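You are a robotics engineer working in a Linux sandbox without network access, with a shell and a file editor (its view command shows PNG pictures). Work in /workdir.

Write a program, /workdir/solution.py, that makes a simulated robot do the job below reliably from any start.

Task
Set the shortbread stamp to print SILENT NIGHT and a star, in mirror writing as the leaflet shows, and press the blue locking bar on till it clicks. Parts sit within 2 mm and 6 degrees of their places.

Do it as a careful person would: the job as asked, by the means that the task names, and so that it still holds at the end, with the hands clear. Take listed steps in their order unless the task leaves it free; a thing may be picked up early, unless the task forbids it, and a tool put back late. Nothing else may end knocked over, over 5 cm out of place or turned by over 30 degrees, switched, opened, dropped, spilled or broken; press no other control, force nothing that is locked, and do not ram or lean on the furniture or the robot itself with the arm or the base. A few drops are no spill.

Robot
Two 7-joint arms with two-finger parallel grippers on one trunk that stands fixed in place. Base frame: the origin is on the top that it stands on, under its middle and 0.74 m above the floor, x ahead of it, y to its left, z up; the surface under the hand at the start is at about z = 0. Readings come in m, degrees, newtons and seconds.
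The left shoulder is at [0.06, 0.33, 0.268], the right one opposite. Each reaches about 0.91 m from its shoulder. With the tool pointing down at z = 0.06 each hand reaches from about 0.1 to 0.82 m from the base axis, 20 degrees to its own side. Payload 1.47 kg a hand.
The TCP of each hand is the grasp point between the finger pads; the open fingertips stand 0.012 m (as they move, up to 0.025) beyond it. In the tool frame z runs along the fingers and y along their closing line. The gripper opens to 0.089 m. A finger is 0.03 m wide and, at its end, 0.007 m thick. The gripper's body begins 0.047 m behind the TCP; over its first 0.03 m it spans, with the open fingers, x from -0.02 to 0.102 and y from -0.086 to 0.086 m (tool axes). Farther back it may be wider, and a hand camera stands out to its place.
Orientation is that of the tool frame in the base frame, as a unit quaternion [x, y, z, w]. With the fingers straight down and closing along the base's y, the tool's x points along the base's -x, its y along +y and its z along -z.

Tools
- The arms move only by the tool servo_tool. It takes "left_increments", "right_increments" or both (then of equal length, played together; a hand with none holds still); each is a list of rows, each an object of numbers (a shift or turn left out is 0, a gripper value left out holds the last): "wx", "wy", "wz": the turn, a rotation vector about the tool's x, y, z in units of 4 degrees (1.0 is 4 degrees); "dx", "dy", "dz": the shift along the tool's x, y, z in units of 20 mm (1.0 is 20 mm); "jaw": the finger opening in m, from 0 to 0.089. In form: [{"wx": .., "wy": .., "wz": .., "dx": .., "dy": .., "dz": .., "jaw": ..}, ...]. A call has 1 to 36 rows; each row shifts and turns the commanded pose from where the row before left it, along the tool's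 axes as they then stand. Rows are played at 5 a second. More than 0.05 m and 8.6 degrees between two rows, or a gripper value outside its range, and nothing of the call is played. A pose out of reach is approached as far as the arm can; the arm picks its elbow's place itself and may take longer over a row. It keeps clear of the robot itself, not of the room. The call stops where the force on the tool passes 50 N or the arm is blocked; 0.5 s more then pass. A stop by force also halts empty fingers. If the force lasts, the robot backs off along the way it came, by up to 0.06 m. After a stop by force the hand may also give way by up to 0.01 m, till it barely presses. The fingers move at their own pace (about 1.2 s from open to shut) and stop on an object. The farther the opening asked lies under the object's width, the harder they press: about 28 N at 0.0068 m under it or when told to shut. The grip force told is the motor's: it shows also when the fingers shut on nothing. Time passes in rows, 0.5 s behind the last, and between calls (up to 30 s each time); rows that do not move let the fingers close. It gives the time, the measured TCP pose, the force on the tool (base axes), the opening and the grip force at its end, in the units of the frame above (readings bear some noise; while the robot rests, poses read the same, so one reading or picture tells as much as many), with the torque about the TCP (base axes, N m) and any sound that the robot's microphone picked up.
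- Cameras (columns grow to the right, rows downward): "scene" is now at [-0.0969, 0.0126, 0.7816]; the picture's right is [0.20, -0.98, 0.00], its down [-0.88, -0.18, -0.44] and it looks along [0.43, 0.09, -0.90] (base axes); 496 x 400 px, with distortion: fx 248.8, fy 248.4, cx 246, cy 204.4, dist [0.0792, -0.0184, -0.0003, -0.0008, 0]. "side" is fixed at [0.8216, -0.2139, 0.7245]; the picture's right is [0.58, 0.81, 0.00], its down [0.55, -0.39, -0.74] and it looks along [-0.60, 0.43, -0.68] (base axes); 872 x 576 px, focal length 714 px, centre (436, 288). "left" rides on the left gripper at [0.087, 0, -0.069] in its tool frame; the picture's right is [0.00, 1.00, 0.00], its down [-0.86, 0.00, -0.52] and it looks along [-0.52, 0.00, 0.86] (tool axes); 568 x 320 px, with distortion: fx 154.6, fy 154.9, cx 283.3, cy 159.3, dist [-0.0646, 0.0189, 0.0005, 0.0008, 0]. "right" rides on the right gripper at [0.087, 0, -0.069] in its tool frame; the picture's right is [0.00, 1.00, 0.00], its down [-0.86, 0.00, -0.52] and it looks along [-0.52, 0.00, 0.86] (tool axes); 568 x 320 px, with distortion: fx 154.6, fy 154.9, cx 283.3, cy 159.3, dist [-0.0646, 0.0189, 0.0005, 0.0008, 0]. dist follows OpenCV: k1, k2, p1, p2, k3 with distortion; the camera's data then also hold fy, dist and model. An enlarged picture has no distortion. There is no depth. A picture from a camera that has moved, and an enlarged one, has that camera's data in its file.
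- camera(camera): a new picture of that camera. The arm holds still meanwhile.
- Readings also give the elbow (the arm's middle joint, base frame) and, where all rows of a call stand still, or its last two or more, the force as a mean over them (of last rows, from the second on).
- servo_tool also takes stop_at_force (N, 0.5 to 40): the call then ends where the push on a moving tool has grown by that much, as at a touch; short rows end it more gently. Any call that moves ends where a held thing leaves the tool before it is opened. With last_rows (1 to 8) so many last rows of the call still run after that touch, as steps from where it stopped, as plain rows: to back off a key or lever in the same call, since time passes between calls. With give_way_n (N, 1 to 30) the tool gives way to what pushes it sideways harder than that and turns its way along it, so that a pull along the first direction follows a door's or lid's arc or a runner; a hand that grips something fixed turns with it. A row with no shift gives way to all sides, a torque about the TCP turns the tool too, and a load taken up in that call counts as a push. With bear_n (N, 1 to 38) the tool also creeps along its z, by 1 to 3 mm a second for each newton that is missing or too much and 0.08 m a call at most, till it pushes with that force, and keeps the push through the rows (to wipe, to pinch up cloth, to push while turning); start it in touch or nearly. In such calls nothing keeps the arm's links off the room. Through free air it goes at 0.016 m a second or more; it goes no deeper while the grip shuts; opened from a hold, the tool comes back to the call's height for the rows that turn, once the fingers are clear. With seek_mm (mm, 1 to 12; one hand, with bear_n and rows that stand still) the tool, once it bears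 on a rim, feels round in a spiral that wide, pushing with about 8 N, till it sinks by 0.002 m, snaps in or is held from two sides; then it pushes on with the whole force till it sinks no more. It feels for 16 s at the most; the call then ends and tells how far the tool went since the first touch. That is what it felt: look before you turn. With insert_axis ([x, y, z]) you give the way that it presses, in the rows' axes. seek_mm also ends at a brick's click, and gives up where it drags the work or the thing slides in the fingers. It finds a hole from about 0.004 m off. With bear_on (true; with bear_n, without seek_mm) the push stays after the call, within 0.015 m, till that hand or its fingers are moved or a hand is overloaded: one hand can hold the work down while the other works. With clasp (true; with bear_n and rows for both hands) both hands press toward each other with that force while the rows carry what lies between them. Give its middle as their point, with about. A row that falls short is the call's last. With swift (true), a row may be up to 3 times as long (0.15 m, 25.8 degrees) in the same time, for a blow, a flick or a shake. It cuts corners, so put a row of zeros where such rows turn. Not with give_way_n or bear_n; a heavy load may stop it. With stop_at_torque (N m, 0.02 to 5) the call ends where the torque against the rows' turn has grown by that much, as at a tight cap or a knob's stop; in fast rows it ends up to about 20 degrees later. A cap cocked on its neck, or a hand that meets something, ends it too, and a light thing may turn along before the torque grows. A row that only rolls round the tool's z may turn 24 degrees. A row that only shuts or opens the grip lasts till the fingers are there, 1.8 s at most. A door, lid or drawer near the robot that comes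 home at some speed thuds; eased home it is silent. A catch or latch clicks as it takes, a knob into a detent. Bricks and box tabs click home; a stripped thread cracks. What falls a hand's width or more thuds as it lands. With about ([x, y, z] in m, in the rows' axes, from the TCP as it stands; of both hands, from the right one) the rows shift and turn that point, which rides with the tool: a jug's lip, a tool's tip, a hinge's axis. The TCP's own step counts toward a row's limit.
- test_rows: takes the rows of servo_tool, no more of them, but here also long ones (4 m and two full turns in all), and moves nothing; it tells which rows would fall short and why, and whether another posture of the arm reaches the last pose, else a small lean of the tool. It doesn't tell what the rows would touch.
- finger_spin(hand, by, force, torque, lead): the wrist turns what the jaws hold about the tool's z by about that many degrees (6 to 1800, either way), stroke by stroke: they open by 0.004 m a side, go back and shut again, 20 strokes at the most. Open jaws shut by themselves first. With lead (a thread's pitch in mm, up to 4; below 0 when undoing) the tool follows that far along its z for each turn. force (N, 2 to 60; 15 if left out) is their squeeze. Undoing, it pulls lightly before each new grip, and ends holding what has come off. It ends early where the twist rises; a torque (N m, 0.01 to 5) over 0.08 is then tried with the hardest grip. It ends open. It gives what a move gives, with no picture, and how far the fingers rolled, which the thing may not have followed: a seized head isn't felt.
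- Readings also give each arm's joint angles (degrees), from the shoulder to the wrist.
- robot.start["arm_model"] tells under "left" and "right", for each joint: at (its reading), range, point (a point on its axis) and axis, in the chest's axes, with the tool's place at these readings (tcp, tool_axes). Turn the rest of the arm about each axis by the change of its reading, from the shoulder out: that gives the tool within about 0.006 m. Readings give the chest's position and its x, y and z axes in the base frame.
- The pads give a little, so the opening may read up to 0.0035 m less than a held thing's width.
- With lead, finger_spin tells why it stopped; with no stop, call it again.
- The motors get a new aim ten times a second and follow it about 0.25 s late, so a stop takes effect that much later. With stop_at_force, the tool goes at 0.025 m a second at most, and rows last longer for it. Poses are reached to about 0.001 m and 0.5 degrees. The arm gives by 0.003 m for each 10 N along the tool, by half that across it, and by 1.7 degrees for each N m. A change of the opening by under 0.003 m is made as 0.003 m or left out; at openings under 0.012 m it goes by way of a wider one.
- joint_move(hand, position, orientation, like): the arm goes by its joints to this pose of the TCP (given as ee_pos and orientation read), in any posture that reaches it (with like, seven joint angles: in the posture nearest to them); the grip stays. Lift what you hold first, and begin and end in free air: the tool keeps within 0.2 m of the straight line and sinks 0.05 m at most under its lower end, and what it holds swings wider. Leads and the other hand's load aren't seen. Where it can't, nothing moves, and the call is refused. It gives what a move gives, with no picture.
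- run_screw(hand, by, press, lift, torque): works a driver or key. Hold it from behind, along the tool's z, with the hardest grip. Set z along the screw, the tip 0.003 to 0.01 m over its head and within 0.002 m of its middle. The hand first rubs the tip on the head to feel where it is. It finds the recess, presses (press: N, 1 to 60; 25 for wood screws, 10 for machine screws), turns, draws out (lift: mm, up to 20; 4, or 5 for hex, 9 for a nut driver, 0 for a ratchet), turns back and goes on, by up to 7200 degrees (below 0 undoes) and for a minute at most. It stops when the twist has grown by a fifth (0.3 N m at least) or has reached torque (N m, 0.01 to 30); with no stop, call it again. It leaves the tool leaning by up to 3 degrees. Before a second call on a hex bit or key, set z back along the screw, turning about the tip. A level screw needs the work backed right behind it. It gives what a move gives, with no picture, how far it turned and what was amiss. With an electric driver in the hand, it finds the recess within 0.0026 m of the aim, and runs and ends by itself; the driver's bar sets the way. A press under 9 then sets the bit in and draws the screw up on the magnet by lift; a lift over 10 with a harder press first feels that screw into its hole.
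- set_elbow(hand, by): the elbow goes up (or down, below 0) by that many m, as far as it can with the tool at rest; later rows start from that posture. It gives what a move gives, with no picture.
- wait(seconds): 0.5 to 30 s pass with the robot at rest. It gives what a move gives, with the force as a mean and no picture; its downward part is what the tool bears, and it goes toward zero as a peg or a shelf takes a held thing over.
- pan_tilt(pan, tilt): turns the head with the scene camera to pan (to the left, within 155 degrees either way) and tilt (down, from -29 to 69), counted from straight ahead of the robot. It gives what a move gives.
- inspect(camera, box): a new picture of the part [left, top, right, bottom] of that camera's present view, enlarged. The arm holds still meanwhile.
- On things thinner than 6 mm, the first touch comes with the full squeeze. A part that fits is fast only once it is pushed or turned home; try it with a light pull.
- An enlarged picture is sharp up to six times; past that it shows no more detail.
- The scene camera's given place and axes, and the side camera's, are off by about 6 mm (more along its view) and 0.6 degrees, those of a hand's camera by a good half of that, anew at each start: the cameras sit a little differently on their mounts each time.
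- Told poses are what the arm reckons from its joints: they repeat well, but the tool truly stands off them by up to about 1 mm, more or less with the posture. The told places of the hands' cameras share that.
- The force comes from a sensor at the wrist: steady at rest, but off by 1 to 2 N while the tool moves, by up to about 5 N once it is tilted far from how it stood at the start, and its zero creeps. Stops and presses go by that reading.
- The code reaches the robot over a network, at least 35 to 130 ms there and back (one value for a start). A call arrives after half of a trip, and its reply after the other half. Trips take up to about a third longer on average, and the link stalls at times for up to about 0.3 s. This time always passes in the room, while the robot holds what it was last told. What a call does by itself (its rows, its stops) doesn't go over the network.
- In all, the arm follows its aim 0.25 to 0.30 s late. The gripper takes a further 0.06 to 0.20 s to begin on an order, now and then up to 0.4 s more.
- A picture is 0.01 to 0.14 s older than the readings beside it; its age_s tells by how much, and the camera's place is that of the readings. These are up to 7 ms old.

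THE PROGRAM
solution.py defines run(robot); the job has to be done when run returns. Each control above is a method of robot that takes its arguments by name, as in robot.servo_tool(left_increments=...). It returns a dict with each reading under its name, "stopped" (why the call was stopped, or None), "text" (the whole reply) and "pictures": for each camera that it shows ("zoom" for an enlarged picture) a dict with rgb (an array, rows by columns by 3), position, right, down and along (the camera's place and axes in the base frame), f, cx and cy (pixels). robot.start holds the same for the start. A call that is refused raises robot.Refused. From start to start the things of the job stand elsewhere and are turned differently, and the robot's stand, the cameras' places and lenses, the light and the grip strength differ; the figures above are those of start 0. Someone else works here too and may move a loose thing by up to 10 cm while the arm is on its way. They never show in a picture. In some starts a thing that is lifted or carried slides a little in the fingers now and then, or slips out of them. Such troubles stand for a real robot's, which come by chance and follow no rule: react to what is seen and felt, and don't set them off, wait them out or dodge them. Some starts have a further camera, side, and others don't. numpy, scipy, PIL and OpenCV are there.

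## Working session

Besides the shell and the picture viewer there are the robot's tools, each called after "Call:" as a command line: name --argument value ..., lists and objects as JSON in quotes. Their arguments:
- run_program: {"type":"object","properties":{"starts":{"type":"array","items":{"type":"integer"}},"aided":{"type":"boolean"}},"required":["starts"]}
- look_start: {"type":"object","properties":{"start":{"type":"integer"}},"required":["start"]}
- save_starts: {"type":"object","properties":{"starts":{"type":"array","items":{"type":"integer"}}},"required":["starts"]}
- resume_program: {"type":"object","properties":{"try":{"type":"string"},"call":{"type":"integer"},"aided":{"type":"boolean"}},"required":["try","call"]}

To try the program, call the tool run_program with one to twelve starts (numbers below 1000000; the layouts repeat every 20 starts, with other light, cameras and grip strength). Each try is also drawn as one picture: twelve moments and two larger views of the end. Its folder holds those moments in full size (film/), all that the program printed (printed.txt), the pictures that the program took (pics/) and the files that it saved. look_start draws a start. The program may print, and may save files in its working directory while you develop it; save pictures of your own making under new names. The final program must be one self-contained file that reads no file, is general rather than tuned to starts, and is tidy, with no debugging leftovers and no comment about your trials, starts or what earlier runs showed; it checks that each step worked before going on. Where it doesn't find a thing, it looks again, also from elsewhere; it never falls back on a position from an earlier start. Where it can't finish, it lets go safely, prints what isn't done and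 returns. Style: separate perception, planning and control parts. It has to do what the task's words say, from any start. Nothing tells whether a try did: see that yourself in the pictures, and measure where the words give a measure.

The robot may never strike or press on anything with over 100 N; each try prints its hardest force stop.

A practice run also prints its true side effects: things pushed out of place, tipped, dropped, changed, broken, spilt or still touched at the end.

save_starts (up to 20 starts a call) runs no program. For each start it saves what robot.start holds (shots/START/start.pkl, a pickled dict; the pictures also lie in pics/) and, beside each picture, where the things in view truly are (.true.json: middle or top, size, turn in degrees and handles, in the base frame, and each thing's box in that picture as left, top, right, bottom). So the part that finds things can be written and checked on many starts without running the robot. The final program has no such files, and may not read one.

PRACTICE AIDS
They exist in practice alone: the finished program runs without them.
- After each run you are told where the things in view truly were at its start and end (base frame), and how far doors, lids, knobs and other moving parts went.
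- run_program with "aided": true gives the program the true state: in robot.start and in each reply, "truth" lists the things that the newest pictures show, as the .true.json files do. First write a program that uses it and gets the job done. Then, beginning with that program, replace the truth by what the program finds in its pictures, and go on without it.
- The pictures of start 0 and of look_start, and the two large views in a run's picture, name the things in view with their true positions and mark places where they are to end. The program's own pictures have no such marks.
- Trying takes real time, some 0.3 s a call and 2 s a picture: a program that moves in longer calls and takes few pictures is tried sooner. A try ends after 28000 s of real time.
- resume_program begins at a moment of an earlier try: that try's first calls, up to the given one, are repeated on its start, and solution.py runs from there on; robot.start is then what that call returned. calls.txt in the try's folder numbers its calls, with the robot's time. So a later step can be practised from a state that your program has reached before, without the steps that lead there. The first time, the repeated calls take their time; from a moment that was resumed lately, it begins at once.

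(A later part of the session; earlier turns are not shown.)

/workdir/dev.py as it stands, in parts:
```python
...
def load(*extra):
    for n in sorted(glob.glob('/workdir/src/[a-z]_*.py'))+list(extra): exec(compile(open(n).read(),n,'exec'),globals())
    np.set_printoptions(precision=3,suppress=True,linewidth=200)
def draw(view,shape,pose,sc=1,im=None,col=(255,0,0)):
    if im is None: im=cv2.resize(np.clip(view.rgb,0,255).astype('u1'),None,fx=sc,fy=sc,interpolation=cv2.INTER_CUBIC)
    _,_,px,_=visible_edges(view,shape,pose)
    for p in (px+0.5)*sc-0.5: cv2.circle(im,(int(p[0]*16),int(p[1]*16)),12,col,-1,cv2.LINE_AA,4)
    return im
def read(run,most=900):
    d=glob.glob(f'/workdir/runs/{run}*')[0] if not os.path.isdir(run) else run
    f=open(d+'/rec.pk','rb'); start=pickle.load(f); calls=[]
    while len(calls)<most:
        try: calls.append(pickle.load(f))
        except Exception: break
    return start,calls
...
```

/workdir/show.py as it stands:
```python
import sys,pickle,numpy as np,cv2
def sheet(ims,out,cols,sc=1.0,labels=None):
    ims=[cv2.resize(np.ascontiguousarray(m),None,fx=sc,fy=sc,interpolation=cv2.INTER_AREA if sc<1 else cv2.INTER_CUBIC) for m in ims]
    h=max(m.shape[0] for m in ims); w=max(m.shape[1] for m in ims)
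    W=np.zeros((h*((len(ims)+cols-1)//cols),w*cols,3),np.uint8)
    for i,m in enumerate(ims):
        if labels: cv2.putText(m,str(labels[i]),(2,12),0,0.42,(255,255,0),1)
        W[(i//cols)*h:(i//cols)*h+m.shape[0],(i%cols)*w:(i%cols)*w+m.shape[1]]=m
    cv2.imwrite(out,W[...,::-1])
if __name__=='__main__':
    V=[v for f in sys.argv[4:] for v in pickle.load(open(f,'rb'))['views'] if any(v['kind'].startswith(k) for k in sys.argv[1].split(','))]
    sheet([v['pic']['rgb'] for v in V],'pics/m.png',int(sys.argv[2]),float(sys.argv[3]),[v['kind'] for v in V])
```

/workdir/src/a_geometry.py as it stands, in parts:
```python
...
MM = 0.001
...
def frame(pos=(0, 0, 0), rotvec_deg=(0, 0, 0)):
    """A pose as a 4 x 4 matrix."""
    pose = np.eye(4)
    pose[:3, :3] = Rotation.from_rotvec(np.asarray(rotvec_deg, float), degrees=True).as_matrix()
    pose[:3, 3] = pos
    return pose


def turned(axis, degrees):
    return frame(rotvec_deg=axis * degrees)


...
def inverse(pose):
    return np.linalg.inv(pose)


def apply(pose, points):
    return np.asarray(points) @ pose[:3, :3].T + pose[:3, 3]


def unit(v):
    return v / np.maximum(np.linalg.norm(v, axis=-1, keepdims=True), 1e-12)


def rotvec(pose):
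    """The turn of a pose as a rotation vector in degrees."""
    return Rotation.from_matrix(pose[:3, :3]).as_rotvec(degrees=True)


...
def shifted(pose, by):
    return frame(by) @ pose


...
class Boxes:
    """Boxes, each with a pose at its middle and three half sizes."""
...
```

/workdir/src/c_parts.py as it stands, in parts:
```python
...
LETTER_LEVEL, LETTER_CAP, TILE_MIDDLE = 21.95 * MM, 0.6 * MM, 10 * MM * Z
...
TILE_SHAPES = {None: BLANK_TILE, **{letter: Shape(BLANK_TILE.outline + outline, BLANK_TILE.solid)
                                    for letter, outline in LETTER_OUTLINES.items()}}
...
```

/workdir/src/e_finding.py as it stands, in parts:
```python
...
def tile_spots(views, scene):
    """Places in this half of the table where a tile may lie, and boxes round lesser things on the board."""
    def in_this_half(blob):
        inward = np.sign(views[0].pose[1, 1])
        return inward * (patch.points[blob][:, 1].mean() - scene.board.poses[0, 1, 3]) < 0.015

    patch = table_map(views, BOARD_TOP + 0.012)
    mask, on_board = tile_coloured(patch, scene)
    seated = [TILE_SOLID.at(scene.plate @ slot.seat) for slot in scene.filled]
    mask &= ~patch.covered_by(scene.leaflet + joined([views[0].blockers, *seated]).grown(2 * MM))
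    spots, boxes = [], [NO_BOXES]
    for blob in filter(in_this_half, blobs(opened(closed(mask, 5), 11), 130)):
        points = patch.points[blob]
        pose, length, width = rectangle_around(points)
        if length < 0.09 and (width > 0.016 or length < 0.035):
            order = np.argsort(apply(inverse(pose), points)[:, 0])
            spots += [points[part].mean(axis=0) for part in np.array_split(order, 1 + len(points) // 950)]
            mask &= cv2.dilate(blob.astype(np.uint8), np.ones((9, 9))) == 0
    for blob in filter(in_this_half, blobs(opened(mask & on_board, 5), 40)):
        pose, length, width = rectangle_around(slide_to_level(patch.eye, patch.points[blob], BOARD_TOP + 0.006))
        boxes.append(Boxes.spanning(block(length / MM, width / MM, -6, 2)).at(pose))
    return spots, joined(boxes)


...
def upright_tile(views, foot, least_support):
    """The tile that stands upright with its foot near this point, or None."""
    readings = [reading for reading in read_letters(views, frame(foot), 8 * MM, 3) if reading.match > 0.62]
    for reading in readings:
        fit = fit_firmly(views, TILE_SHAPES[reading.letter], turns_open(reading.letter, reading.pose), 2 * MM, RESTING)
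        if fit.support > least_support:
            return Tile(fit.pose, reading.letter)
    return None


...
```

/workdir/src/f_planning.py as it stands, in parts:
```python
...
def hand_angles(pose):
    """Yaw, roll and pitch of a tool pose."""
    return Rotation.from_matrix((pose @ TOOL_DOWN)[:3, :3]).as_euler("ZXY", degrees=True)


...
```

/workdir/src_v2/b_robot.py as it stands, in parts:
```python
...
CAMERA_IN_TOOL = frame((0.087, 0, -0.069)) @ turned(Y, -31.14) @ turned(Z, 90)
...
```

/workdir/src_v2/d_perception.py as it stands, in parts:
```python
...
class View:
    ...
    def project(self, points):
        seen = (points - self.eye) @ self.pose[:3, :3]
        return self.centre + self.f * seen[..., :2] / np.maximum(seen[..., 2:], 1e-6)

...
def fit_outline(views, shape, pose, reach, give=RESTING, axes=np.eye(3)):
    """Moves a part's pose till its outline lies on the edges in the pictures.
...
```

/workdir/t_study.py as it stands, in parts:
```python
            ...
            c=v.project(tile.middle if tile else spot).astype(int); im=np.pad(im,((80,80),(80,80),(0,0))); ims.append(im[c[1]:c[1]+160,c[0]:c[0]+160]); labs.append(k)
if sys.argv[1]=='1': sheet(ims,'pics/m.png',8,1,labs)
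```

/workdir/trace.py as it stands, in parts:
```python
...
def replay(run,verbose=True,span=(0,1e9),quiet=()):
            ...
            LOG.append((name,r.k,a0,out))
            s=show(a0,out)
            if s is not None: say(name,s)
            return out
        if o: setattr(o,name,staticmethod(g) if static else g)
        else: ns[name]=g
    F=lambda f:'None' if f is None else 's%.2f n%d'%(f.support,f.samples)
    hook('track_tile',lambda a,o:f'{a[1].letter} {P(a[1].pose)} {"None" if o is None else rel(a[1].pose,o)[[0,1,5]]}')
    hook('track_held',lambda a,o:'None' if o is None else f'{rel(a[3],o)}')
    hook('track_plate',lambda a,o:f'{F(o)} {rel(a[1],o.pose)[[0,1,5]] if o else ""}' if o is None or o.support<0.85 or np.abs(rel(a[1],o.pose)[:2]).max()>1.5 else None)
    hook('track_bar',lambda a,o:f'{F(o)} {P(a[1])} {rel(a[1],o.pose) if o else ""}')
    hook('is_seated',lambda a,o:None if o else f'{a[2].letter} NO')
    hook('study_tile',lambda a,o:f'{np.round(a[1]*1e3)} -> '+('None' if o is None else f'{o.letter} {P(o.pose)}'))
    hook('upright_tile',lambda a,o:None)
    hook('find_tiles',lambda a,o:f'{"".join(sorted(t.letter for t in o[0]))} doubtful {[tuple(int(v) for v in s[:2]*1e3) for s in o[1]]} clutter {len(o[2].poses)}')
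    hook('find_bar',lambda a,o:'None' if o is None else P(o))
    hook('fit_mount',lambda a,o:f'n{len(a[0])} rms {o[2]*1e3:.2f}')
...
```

```bash
cd /workdir; cat > t.py <<'EOF'
import dev,sys; dev.load(); from dev import *
def H(T): return '(%.1f %.1f %.1f | y%.1f r%.1f p%.1f)'%(*T[:3,3]*1e3,*hand_angles(T))
def pose(r,h): return frame(r[h+'_ee_pos'],Rotation.from_quat(r[h+'_orientation']).as_rotvec(degrees=True))
s,c=read(sys.argv[1])
for k in range(int(sys.argv[2]),min(len(c),int(sys.argv[3]))):
    n,a,r=c[k]
    if isinstance(r,str): print(k,n,'REFUSED',r); continue
    if n in('inspect',): print(k,n); continue
    if n=='test_rows': print(k,n,r['text'][:200]); continue
    h=a.get('hand') or ('left' if 'left_increments' in a else 'right')
    extra=[l for l in r['text'].split('\n') if not l.startswith(('left','right','chest','head','time','hardest','stops so'))]
    rows=a.get(h+'_increments',[]); tot=np.sum([[x.get(q,0)*20 for q in('dx','dy','dz')] for x in rows],axis=0) if rows else ''
    print(k,'%.1f'%r['time_s'],h[0],n[:5],len(rows),np.round(tot,1) if rows else '',{x:y for x,y in a.items() if not isinstance(y,(list,str))} or '',H(pose(r,h)),r[h+'_ft_force'],'g%.1f'%(r[h+'_finger_gap']*1e3),np.round(r[h+'_joint angles']).astype(int).tolist() if len(sys.argv)>4 else '',' '.join(extra)[:int(sys.argv[4]) if len(sys.argv)>4 else 30])
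EOF
cp t.py calls.py; python3 calls.py 014_start18 350 362 200; python3 calls.py 014_start18 203 236
```

```text
350 509.9 r joint 0   (243.1 -299.2 88.0 | y-30.3 r-0.1 p15.0) [-0.8, 1.0, 0.3] g28.8 [3, -36, -2, 172, 8, 57, -154] 
351 inspect
352 test_rows every row is in reach
353 511.2 r servo 2 [-4.1  0.5 26.1]  (240.5 -297.3 61.8 | y-30.3 r-0.3 p15.0) [-0.5, 1.2, -0.1] g28.8 [4, -31, -2, 174, 9, 50, -154] 
354 512.9 r servo 5 [-0.1  0.1 18. ] {'stop_at_force': 5} (236.4 -294.8 44.8 | y-29.8 r-0.1 p15.0) [-0.5, 0.9, 0.0] g28.8 [5, -27, -2, 176, 10, 44, -155] 
355 514.3 r servo 1 [0. 0. 0.]  (236.4 -294.8 44.9 | y-29.8 r-0.0 p14.9) [-0.5, 0.8, 0.4] g18.8 [5, -27, -2, 176, 10, 44, -155] 
356 515.5 r servo 3 [ 12.7   0.1 -48.5]  (236.7 -294.6 94.3 | y-29.8 r-0.1 p15.0) [-0.4, 0.9, -0.2] g18.8 [4, -39, -2, 172, 8, 60, -152] 
357 516.9 r joint 0   (312.8 -256.6 94.4 | y-29.7 r-0.1 p14.8) [-0.7, 1.1, -0.1] g18.8 [9, -18, 0, 158, 12, 52, -149] 
358 517.9 r servo 2 [-5.6 -0.  32.9]  (309.5 -256.2 61.4 | y-29.8 r-0.0 p14.9) [-0.5, 1.1, -0.2] g18.8 [10, -13, 0, 160, 14, 45, -151] 
359 520.3 r servo 9 [-0.1  0.3 18.8] {'stop_at_force': 3} (305.7 -253.1 44.9 | y-30.3 r-0.2 p14.9) [-0.6, 1.0, 0.2] g18.8 [11, -10, 1, 162, 15, 41, -151] stopped in row 9 (right hand): the force on the tool changed by as much as was asked; the commanded pose now lies on the row's line, as far along as the tool got
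360 521.3 r servo 1 [0. 0. 0.]  (305.7 -253.1 44.8 | y-30.3 r-0.2 p14.9) [-0.5, 0.9, -0.1] g30.0 [11, -10, 1, 162, 15, 41, -151] 
361 523.1 r servo 6 [  3.7  -0.1 -43.7]  (312.6 -256.8 87.8 | y-30.3 r-0.1 p14.9) [-0.6, 0.7, -0.1] g30.0 [10, -17, 0, 159, 12, 51, -149] 
203 288.8 l servo 3 [  0.1  -0.3 -50. ]  (262.4 -248.8 92.7 | y-129.4 r0.1 p-0.0) [0.5, 0.1, -0.2] g18.8  
204 291.2 l joint 0   (181.0 8.8 92.8 | y150.8 r0.1 p0.1) [0.4, -0.4, 0.0] g18.8  
205 inspect
206 inspect
207 293.4 l servo 5 [-1.2 -0.7 26.9]  (181.2 9.9 66.0 | y150.9 r0.3 p0.7) [0.6, 0.0, 0.1] g18.8  
208 294.5 l servo 2 [-0.3  0.3  5.6]  (181.3 9.3 61.4 | y150.9 r0.3 p0.6) [0.3, 0.9, 3.9] g18.8  
209 295.6 l servo 11 [-0.5 -0.   9.5] {'stop_at_force': 2} (181.6 9.0 61.0 | y150.9 r0.4 p0.7) [1.0, -0.6, 0.4] g18.8  stopped in row 3 (left hand): 
210 299.0 l servo 14 [-1.2 -0.  -0. ] {'bear_n': 2.5} (180.8 9.2 61.7 | y150.9 r0.3 p0.8) [3.2, -0.4, 2.5] g18.8  
211 302.4 l servo 14 [-0.4 -0.2 -0. ] {'bear_n': 2.5} (179.2 10.6 61.7 | y150.9 r0.3 p0.7) [0.4, 0.1, 0.8] g18.8  
212 305.8 l servo 14 [1.7 0.2 0. ] {'bear_n': 2.5} (181.4 8.4 55.8 | y150.7 r0.3 p1.0) [2.1, -2.1, 0.6] g18.8  
213 309.2 l servo 14 [-1.3 -0.6 -0. ] {'bear_n': 2.5} (180.6 10.3 55.2 | y150.6 r0.1 p0.9) [1.7, 1.2, 5.4] g18.8  
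214 310.7 l servo 4 [  0.1   0.  -37.7]  (179.4 10.8 91.4 | y150.6 r0.3 p0.8) [0.4, 0.1, 0.0] g18.8  
215 inspect
216 inspect
217 312.9 l servo 5 [-2.1 -0.3 26.5]  (178.9 12.2 64.8 | y150.6 r0.1 p0.9) [0.5, -0.1, 0.1] g18.8  
218 313.9 l servo 2 [-0.2  0.3  5.1]  (179.2 10.8 61.1 | y150.6 r0.5 p1.6) [2.1, 0.0, 3.0] g18.8  
219 315.2 l servo 11 [-0.8 -0.3  9.5] {'stop_at_force': 2} (179.4 10.6 60.9 | y150.6 r0.5 p1.7) [1.0, -0.1, 0.6] g18.8  stopped in row 3 (left hand): 
220 318.6 l servo 14 [-1.3 -0.5 -0. ] {'bear_n': 2.5} (177.6 12.4 61.6 | y150.6 r0.2 p0.8) [0.9, 1.1, 3.4] g18.8  
221 322.0 l servo 14 [1.1 0.2 0. ] {'bear_n': 2.5} (179.3 11.2 61.4 | y150.6 r0.2 p1.2) [3.1, 0.0, 2.7] g18.8  
222 325.4 l servo 14 [-1. -0. -0.] {'bear_n': 2.5} (177.8 12.6 61.7 | y150.6 r0.2 p1.0) [0.4, 0.2, 0.7] g18.8  
223 328.9 l servo 14 [1.  0.5 0. ] {'bear_n': 2.5} (179.5 11.0 57.9 | y150.9 r0.2 p1.4) [3.0, -0.9, 0.8] g18.8  
224 330.3 l servo 4 [  0.1   0.  -34.8]  (177.6 11.9 92.6 | y150.8 r0.3 p1.3) [0.7, 0.2, -0.3] g18.8  
225 inspect
226 inspect
227 332.6 l servo 5 [ 2.8  0.6 24.7]  (179.4 10.0 67.3 | y150.7 r0.2 p-4.6) [0.7, 0.2, 0.1] g18.8  
228 333.6 l servo 2 [ 0.7 -0.1  5.2]  (179.3 9.6 62.6 | y150.7 r0.2 p-4.6) [0.6, 0.1, 0.0] g18.8  
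229 335.0 l servo 11 [ 1.  -0.3  9.1] {'stop_at_force': 2} (179.2 10.2 61.1 | y150.7 r0.2 p-4.7) [0.7, 0.7, 0.4] g18.8  stopped in row 4 (left hand): 
230 338.4 l servo 14 [ 0.9 -0.1 -0.1] {'bear_n': 2.5} (180.6 9.8 60.3 | y150.8 r-0.1 p-4.8) [2.0, 0.4, 2.8] g18.8  
231 341.8 l servo 14 [-0.6  0.2  0. ] {'bear_n': 2.5} (179.3 9.9 60.5 | y150.8 r-0.0 p-4.9) [1.2, 1.0, 3.6] g18.8  
232 345.2 l servo 14 [ 0.6 -0.3 -0.1] {'bear_n': 2.5} (180.5 9.2 60.5 | y150.7 r0.4 p-4.7) [1.3, 0.4, 0.8] g18.8  
233 348.6 l servo 14 [-0.8 -0.3  0.1] {'bear_n': 2.5} (181.7 8.9 59.2 | y151.0 r0.2 p-4.4) [3.5, -0.2, 3.3] g18.8  
234 350.1 l servo 4 [ -0.5   0.  -36. ]  (181.9 9.3 93.3 | y151.2 r0.1 p-4.8) [0.7, 0.2, -0.3] g18.8  
235 352.8 l joint 0   (263.3 -249.4 96.0 | y-129.4 r-0.1 p0.0) [0.6, 0.1, -0.1] g18.8  
```

```bash
cd /workdir; python3 calls.py 014_start18 195 204; cat > t.py <<'EOF'
import trace as T, numpy as np, dev, pickle, time
dev.load(); from dev import *
ns,LOG,_,r=T.replay('014_start18',False)
ims=[];lab=[]
H=[(k,a,o) for n,k,a,o in LOG if n=='track_held']
pickle.dump([(k,a[0].__dict__|{'blockers':vars(a[0].blockers)},[l for l,s in ns['TILE_SHAPES'].items() if s is a[1]],a[2],a[3],o) for k,a,o in H],open('data/held18.pk','wb'))
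for k,a,o in H:
    if k in (185,206,216,226,270,86):
        view,shape,tool,held=a
        print(k,np.round(held[:3,3]*1e3,1),np.round(o[:3,3]*1e3,1))
        im=draw(view,shape,tool@o,2); h,w=im.shape[:2]; c=(view.project(apply(tool@o,TILE_MIDDLE))*2).astype(int)
        ims.append(im[max(c[1]-280,0):c[1]+280,c[0]-300:c[0]+300]); lab.append(k)
sheet(ims,'pics/m.png',3,1,lab)
EOF
python3 t.py
```

```text
195 279.7 l joint 0   (310.3 119.5 159.4 | y-179.9 r0.0 p0.0) [0.5, 0.0, 0.2] g28.8  
196 282.3 l joint 0   (261.9 -252.4 159.9 | y-128.9 r-0.2 p0.1) [0.5, 0.0, 0.4] g28.8  
197 283.3 l joint 0   (262.6 -252.7 85.3 | y-128.9 r-0.2 p0.1) [0.4, 0.2, 0.3] g28.8  
198 inspect
199 test_rows every row is in reach
200 284.5 l servo 2 [ 2.4 -1.1 23.9]  (262.3 -249.2 60.9 | y-129.4 r-0.2 p0.1) [0.6, 0.0, -0.1] g28.8  
201 286.1 l servo 5 [-0.   0.1 17.9] {'stop_at_force': 5} (262.6 -249.7 42.8 | y-129.4 r-0.1 p0.0) [0.5, 0.2, 0.2] g28.8  
202 287.6 l servo 1 [0. 0. 0.]  (262.6 -249.6 42.8 | y-129.4 r-0.1 p0.0) [0.6, 0.1, 0.3] g18.8  
203 288.8 l servo 3 [  0.1  -0.3 -50. ]  (262.4 -248.8 92.7 | y-129.4 r0.1 p-0.0) [0.5, 0.1, -0.2] g18.8  
diverged 358: joint_move vs servo_tool
86 [ 0.1 -0.  32.9] [ 0.   0.5 36.3]
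185 [-0.5 -0.  33.6] [-0.8  0.3 33.3]
206 [ 0.  -0.  32.8] [-0.1 -0.1 32.9]
216 [-0.1 -0.1 32.9] [ 0.2 -0.8 32.6]
226 [ 0.2 -0.8 32.6] [ 0.8 -1.1 35. ]
270 [ 0.5 -0.  33. ] [-0.3  0.1 33.2]
```

View /workdir/pics/m.png

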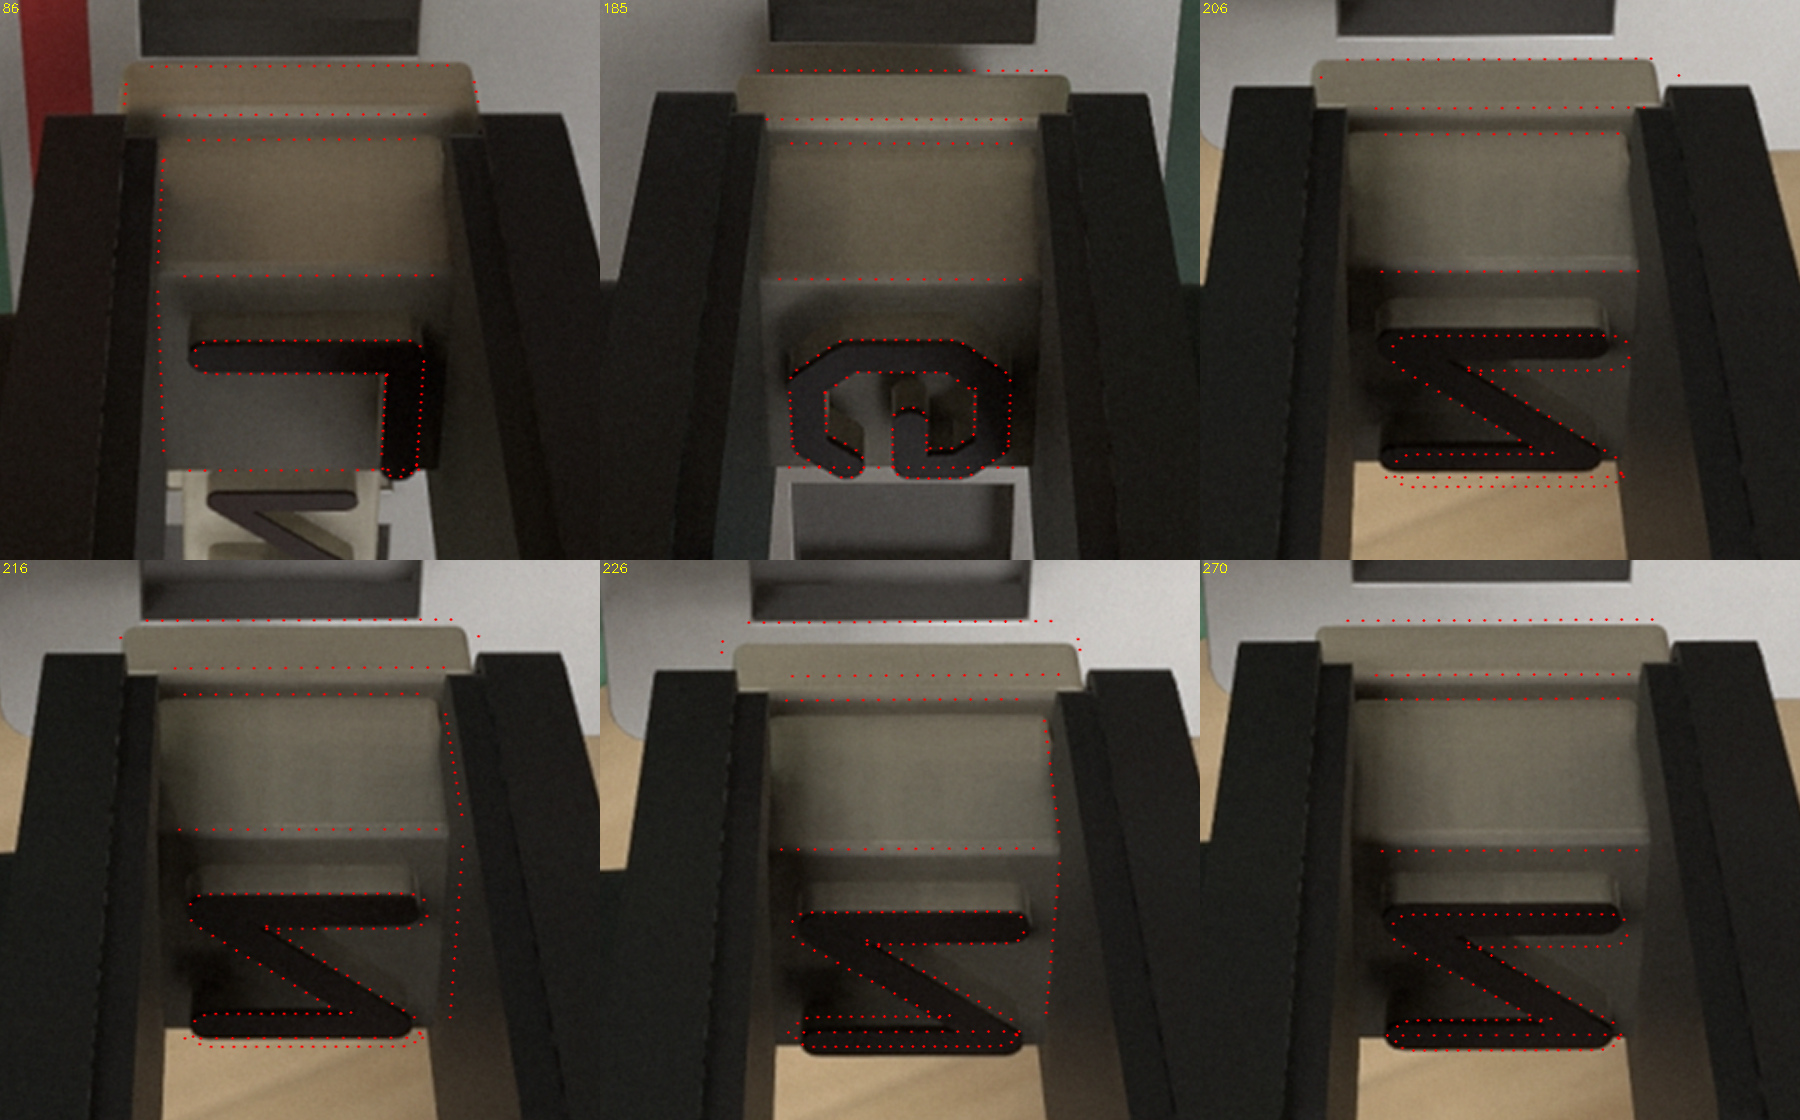

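```bash
cd /workdir; cat cache.py | head -50; cat > t.py <<'EOF'
import trace as T, numpy as np, dev, pickle, time
dev.load(); from dev import *
out=[]
for run in ('014_start18','014_start17','014_start9','014_start0','013_start14','012_start12'):
    try: ns,LOG,_,r=T.replay(run,False) if 'start0' not in run else (None,[],None,None)
    except Exception as e: print(run,e); continue
    for i,(n,k,a,o) in enumerate(LOG):
        if n=='track_held' and a[1] is not ns['BAR']:
            nxt=next(((kk,aa,oo) for nn,kk,aa,oo in LOG[i:] if nn=='feel_in'),None)
            if nxt is None: continue
            h=nxt[1][0].name; rep=r.calls[nxt[0]-1][2]
            end=frame(rep[h+'_ee_pos'],Rotation.from_quat(rep[h+'_orientation']).as_rotvec(degrees=True))
            v=dict(a[0].__dict__); v['blockers']=vars(a[0].blockers); v['rgb']=None
            out.append((run,k,v,[l for l,s in ns['TILE_SHAPES'].items() if s is a[1]][0],a[2],a[3],o,nxt[1][1],end,nxt[2]))
pickle.dump(out,open('data/held.pk','wb')); print(len(out))
EOF
timeout 570 python3 t.py
```

```text
import pickle, os, sys, importlib.util
spec=importlib.util.spec_from_file_location('tr','/workdir/trace.py'); tr=importlib.util.module_from_spec(spec); spec.loader.exec_module(tr)
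import dev, numpy as np
def convert(x):
    """Rebuilds an object of a replayed run with the classes of the present source."""
    n=type(x).__name__
    if n in('View','Boxes','Scene','Tile','Shape','Outline','Fit','Grip','Room','Chain'):
        y=object.__new__(getattr(dev,n)); y.__dict__.update({k:convert(v) for k,v in vars(x).items()}); return y
    if n=='Slot': return dev.Slot(x.row,x.column)
    if isinstance(x,(list,tuple,set)): return type(x)(convert(v) for v in x)
    return x
def logged(run,names=None):
    f=f'/workdir/runs/{run}/log.pk'
    if not os.path.exists(f):
        ns,LOG,job,r=tr.replay(run,False); memo={}
        def conv(x):
            n=type(x).__name__
            if n=='View':
                if id(x) not in memo: y=object.__new__(dev.View); y.__dict__.update(vars(x)); y.blockers=convert(x.blockers); y.smooth=None; y.rgb=x.rgb.astype('f2'); memo[id(x)]=y
                return memo[id(x)]
            if isinstance(x,(list,tuple)): return type(x)(conv(v) for v in x)
            return convert(x)
        pickle.dump([(n,k,conv(a),conv(o)) for n,k,a,o in LOG if n not in('swing_to','_go','reaches','feel_toward','feel_in')],open(f,'wb'))
    L=[e for e in pickle.load(open(f,'rb')) if names is None or e[0] in names]
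    def fix(x):
        if type(x).__name__=='View':
            if x.smooth is None: x.rgb=x.rgb.astype('f4'); x.smooth=dev.cv2.GaussianBlur(x.rgb,(0,0),0.8)
        elif isinstance(x,(list,tuple)):
            for v in x: fix(v)
    for e in L: fix(e[2])
    return L
def maps(stations,s,spots=()):
    D=dev; ims=[]
    for V in stations:
        P=D.table_map(V,0.022); im=np.clip(P.rgb*P.seen[...,None],0,255).astype('u1')
        for B,c in ((s.leaflet,(255,0,0)),(s.board,(255,255,0)),(s.clutter,(255,0,255)),(D.ROBOT_FEET,(0,0,255))):
            cs=D.cv2.findContours(P.covered_by(B).astype('u1'),D.cv2.RETR_LIST,D.cv2.CHAIN_APPROX_NONE)[0]; D.cv2.drawContours(im,cs,-1,c,1)
        for p in spots: D.cv2.circle(im,tuple(int(v) for v in (p[:2]-P.pose[:2,3])/1e-3+P.middle),20,(0,255,255),1)
        im=im.transpose(1,0,2)[::-1,::-1]; cols=np.flatnonzero(im.any(axis=(0,2))); ims.append(im)
    return ims

def truth(start):
    import json,glob
    T={}
    for f in glob.glob(f'/workdir/shots/{start%20}/pics/*.true.json'):
        j=json.load(open(f))
        for t in (j if isinstance(j,list) else j['things']):
            p=t['centre']
            if 'tile' in t['name']: T[(t['name'],round(p[0],2),round(p[1],2))]=(t['name'].replace('letter ','').replace(' tile','').replace('star','*').upper(),np.array(p))
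    return list(T.values())
diverged 358: joint_move vs servo_tool
012_start12 type object 'Arm' has no attribute 'swing_to'
39
```

```bash
cd /workdir; cat > t_held.py <<'EOF'
import dev,sys; dev.load(); from dev import *
def cases():
    for run,k,v,letter,tool,held,old,goal,end,ok in pickle.load(open('data/held.pk','rb')):
        view=object.__new__(View); view.__dict__.update(v); view.rgb=view.smooth; view.blockers=Boxes(**v['blockers'])
        yield run,k,view,letter,tool,held,old,goal,end,ok
def free_fit(view,shape,tool,held):
    sight=unit(held[:3,3]-CAMERA_IN_TOOL[:3,3]); across=np.cross(Y,sight)*-1
    fits=[]
    for slide,pitch in itertools.product(np.arange(-1,8,1.0)*MM,(0,-7,7)):
        start=tool@shifted(frame(held[:3,3])@turned(Y,pitch)@shifted(held,-held[:3,3]),slide*Z*1.4)
        f=fit_outline([view],shape,start,1.5*MM,(3*MM,0.6*MM,3*MM,0.2,3,0.3),tool[:3,:3])
        fits.append(f)
    f=max(fits,key=lambda f:f.support)
    return fit_outline([view],shape,f.pose,MM,(3*MM,0.6*MM,3*MM,0.2,3,0.3),tool[:3,:3])
if __name__=='__main__':
  for run,k,view,letter,tool,held,old,goal,end,ok in cases():
    shape=TILE_SHAPES[letter]
    f=free_fit(view,shape,tool,held); h=inverse(tool)@f.pose
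    so=fit_outline([view],shape,tool@old,0.3*MM,(1e-6,)*3+(1e-3,)*3).support
    true=inverse(end)@goal@old
    P=lambda h:'%5.1f %5.1f %5.1f p%5.1f'%(*h[:3,3]*1e3,rotvec(h@inverse(held))[1])
    print(run[4:],'%3d'%k,letter,'prior',P(held)[:17],'| old',P(old),'%.2f'%so,'| free',P(h),'%.2f'%f.support,'| felt',P(true)[:17],'' if ok else 'FAIL')
EOF
python3 t_held.py
```

```text
start18  52 S prior   0.2   0.0  33.5 | old  -0.4  -0.6  33.5 p -0.4 0.76 | free  -0.5  -0.7  33.5 p -0.5 0.77 | felt  -0.3  -0.1  33.3 
start18  68 N prior   0.1  -0.0  32.9 | old  -0.6   0.3  32.6 p -0.6 0.72 | free  -0.5   0.3  32.5 p -0.7 0.72 | felt  -0.9  -0.1  32.6 
start18  86 L prior   0.1  -0.0  32.9 | old   0.0   0.5  36.3 p  1.1 0.73 | free   2.5   0.3  34.0 p  1.8 0.73 | felt   0.8   0.4  34.7 
start18 102 I prior  -0.0   0.0  33.4 | old  -0.4  -0.3  33.8 p -0.0 0.75 | free  -0.5  -0.3  34.0 p  0.2 0.75 | felt  -0.1  -0.5  33.1 
start18 118 E prior  -0.6  -0.0  33.0 | old   0.3   0.1  32.9 p -0.3 0.72 | free   0.1   0.1  33.6 p  0.5 0.73 | felt   0.0  -0.3  32.9 
start18 135 T prior  -0.2  -0.0  33.3 | old   0.3  -0.2  34.7 p  0.6 0.72 | free   0.4  -0.2  34.6 p  0.3 0.73 | felt   0.1   0.2  33.8 
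start18 151 I prior   0.0   0.0  32.9 | old   0.6  -0.3  33.2 p -0.3 0.77 | free   0.3  -0.2  33.6 p  0.2 0.78 | felt   0.4  -0.2  32.7 
start18 167 H prior   0.3   0.0  33.2 | old  -0.2  -0.3  33.2 p -0.9 0.70 | free  -0.2  -0.2  33.2 p -0.9 0.71 | felt  -0.2  -0.3  33.1 
start18 185 G prior  -0.5  -0.0  33.6 | old  -0.8   0.3  33.3 p -0.1 0.71 | free  -1.6   0.3  33.7 p -0.9 0.70 | felt  -1.2   0.1  33.2 
start18 206 N prior   0.0  -0.0  32.8 | old  -0.1  -0.1  32.9 p -0.9 0.47 | free  -2.5  -1.1  36.2 p -0.5 0.75 | felt   0.1   0.7  35.2 FAIL
start18 216 N prior  -0.1  -0.1  32.9 | old   0.2  -0.8  32.6 p -0.4 0.57 | free  -1.0  -1.0  34.6 p  1.3 0.68 | felt  -1.3  -0.9  37.9 FAIL
start18 226 N prior   0.2  -0.8  32.6 | old   0.8  -1.1  35.0 p  5.9 0.60 | free  -2.6  -0.8  36.1 p  0.8 0.78 | felt  -1.0  -1.2  39.5 FAIL
start18 270 N prior   0.5  -0.0  33.0 | old  -0.3   0.1  33.2 p  4.1 0.57 | free  -1.5  -0.6  33.4 p -0.2 0.80 | felt  -0.6  -0.3  33.5 
start18 301 T prior  -0.3   0.0  32.9 | old  -0.9  -0.6  33.0 p -0.5 0.73 | free  -1.1  -0.6  33.4 p  0.1 0.73 | felt  -1.0  -0.5  33.2 
start17  60 N prior  -0.4  -0.0  33.2 | old  -0.3   0.6  33.5 p -0.6 0.75 | free  -0.3   0.7  33.6 p -0.4 0.75 | felt  -0.7   1.2  33.3 
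start17  76 S prior  -0.3  -0.0  33.2 | old  -0.3   0.6  33.3 p -0.7 0.81 | free  -0.4   0.7  33.5 p -0.6 0.81 | felt  -1.2   0.7  41.1 FAIL
start17  86 S prior  -0.3   0.6  33.3 | old   0.6   0.5  41.9 p -0.1 0.82 | free   1.1   0.5  41.2 p -0.8 0.82 | felt   1.1   0.2  40.8 
start17 103 I prior  -0.3  -0.0  32.7 | old   0.9   0.1  32.4 p -2.1 0.85 | free   1.1   0.1  32.2 p -1.8 0.86 | felt   0.5   0.7  32.8 
start17 120 T prior   0.4   0.0  33.1 | old  -0.4  -0.7  33.2 p -1.5 0.64 | free  -0.5  -0.7  33.3 p -1.5 0.64 | felt  -0.6  -1.2  33.6 
start17 137 L prior   0.5  -0.0  33.1 | old   1.0   0.1  33.1 p -0.1 0.85 | free   1.6  -0.0  32.2 p -0.8 0.86 | felt   0.4   0.9  34.8 
start17 279 E prior   0.2  -0.0  32.7 | old   1.5   0.1  33.1 p  0.7 0.86 | free   2.5   0.1  31.6 p -0.6 0.87 | felt   1.0   0.6  32.6 
start17 295 G prior  -0.0   0.0  33.2 | old  -0.4  -0.5  33.3 p -1.4 0.47 | free   2.4  -0.8  31.8 p  0.6 0.60 | felt  -0.4  -0.7  33.1 
start17 312 N prior  -0.0  -0.0  32.9 | old  -0.4  -0.4  35.8 p -2.4 0.51 | free  -1.0  -0.6  38.6 p  7.2 0.56 | felt   0.0  -0.5  34.6 
start17 350 I prior   0.2  -0.0  32.8 | old   0.6  -0.1  33.8 p -0.0 0.84 | free   1.7  -0.2  31.7 p -2.8 0.89 | felt   0.3  -0.2  32.5 
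start17 367 T prior  -0.4   0.0  33.4 | old  -0.1  -0.3  33.5 p -8.6 0.49 | free  -2.5  -0.3  34.2 p -0.3 0.67 | felt   1.2  -0.2  34.9 
start17 422 * prior   0.1   0.0  33.1 | old   0.0  -0.1  35.4 p -0.2 0.51 | free   0.3  -0.5  35.2 p  0.1 0.57 | felt   0.3  -0.5  34.4 
start17 453 H prior   0.1   0.0  33.2 | old  -0.6  -0.5  33.4 p -0.7 0.54 | free  -0.8  -0.8  33.8 p -0.6 0.60 | felt  -0.6  -0.6  33.5 
start9  66 N prior  -0.5   0.0  33.3 | old  -1.3   0.2  33.4 p -0.4 0.78 | free  -1.5   0.1  33.5 p -0.4 0.78 | felt  -1.5   0.6  32.9 
start9  84 T prior  -0.3   0.0  33.4 | old  -1.1   0.6  33.5 p -0.9 0.71 | free  -2.4   0.9  36.1 p  2.8 0.74 | felt  -0.9   0.2  33.4 
start9 100 E prior  -0.0  -0.0  33.1 | old   0.0  -0.6  33.0 p -0.4 0.65 | free  -0.5  -0.6  33.9 p  0.3 0.67 | felt   0.0  -0.6  33.1 
start9 116 I prior   0.2   0.0  33.1 | old   0.8  -0.6  34.5 p  7.6 0.53 | free  -2.3  -0.5  34.5 p  0.1 0.70 | felt  -0.0  -0.1  35.2 
start9 149 L prior   0.1   0.0  33.1 | old  -0.8   0.3  33.1 p -1.8 0.82 | free  -1.2   0.3  33.7 p -1.3 0.81 | felt  -1.0   0.0  33.2 
start9 182 S prior  -0.7  -0.0  33.4 | old  -0.9   0.0  33.5 p -0.8 0.82 | free  -1.0  -0.0  33.7 p -0.7 0.82 | felt  -1.2   0.1  33.6 
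start9 198 G prior  -0.5  -0.0  33.1 | old  -0.1  -0.1  33.2 p -0.8 0.64 | free  -0.1  -0.1  33.3 p -0.7 0.64 | felt  -0.9  -0.2  33.2 
start9 216 H prior  -0.4  -0.0  32.8 | old  -0.8   0.4  32.9 p -1.1 0.63 | free  -0.8   0.2  33.0 p -1.1 0.65 | felt  -1.4   0.3  33.0 
start9 232 T prior  -0.2  -0.0  32.9 | old  -0.5  -0.6  32.7 p  0.1 0.64 | free  -2.0  -0.7  34.6 p  1.4 0.70 | felt  -0.3  -0.7  32.6 
start9 284 I prior  -0.4   0.0  32.9 | old  -0.4  -0.7  32.7 p  0.8 0.60 | free  -1.7  -0.9  33.8 p  0.4 0.70 | felt  -0.6  -0.7  33.3 
start9 322 * prior  -0.1  -0.0  32.7 | old  -0.4   0.2  32.9 p -0.1 0.79 | free  -0.9   0.2  33.7 p  0.9 0.84 | felt  -0.1   0.5  32.8 
start9 358 N prior  -0.1   0.0  33.1 | old  -0.6  -0.0  33.3 p -0.3 0.75 | free  -0.8  -0.0  33.6 p -0.1 0.76 | felt  -1.0   0.1  33.4 
```

```bash
cd /workdir; cat > t.py <<'EOF'
from t_held import *
ims=[];lab=[]
for run,k,view,letter,tool,held,old,goal,end,ok in cases():
    if (run[9:],k) in (('17',295),('17',312),('17',453),('17',367),('9',84),('9',116),('9',284),('9',232)):
        shape=TILE_SHAPES[letter]; f=free_fit(view,shape,tool,held)
        view.rgb=255*(view.rgb/view.rgb.max())**0.6
        im=draw(view,shape,tool@old,2); im=draw(view,shape,f.pose,2,im,(0,255,0)); c=(view.project(apply(tool@old,TILE_MIDDLE))*2).astype(int)
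        ims.append(im[max(c[1]-270,0):c[1]+250,c[0]-230:c[0]+230]); lab.append(k)
sheet(ims,'pics/m.png',4,1,lab)
EOF
python3 t.py
```

```text
(no output)
```

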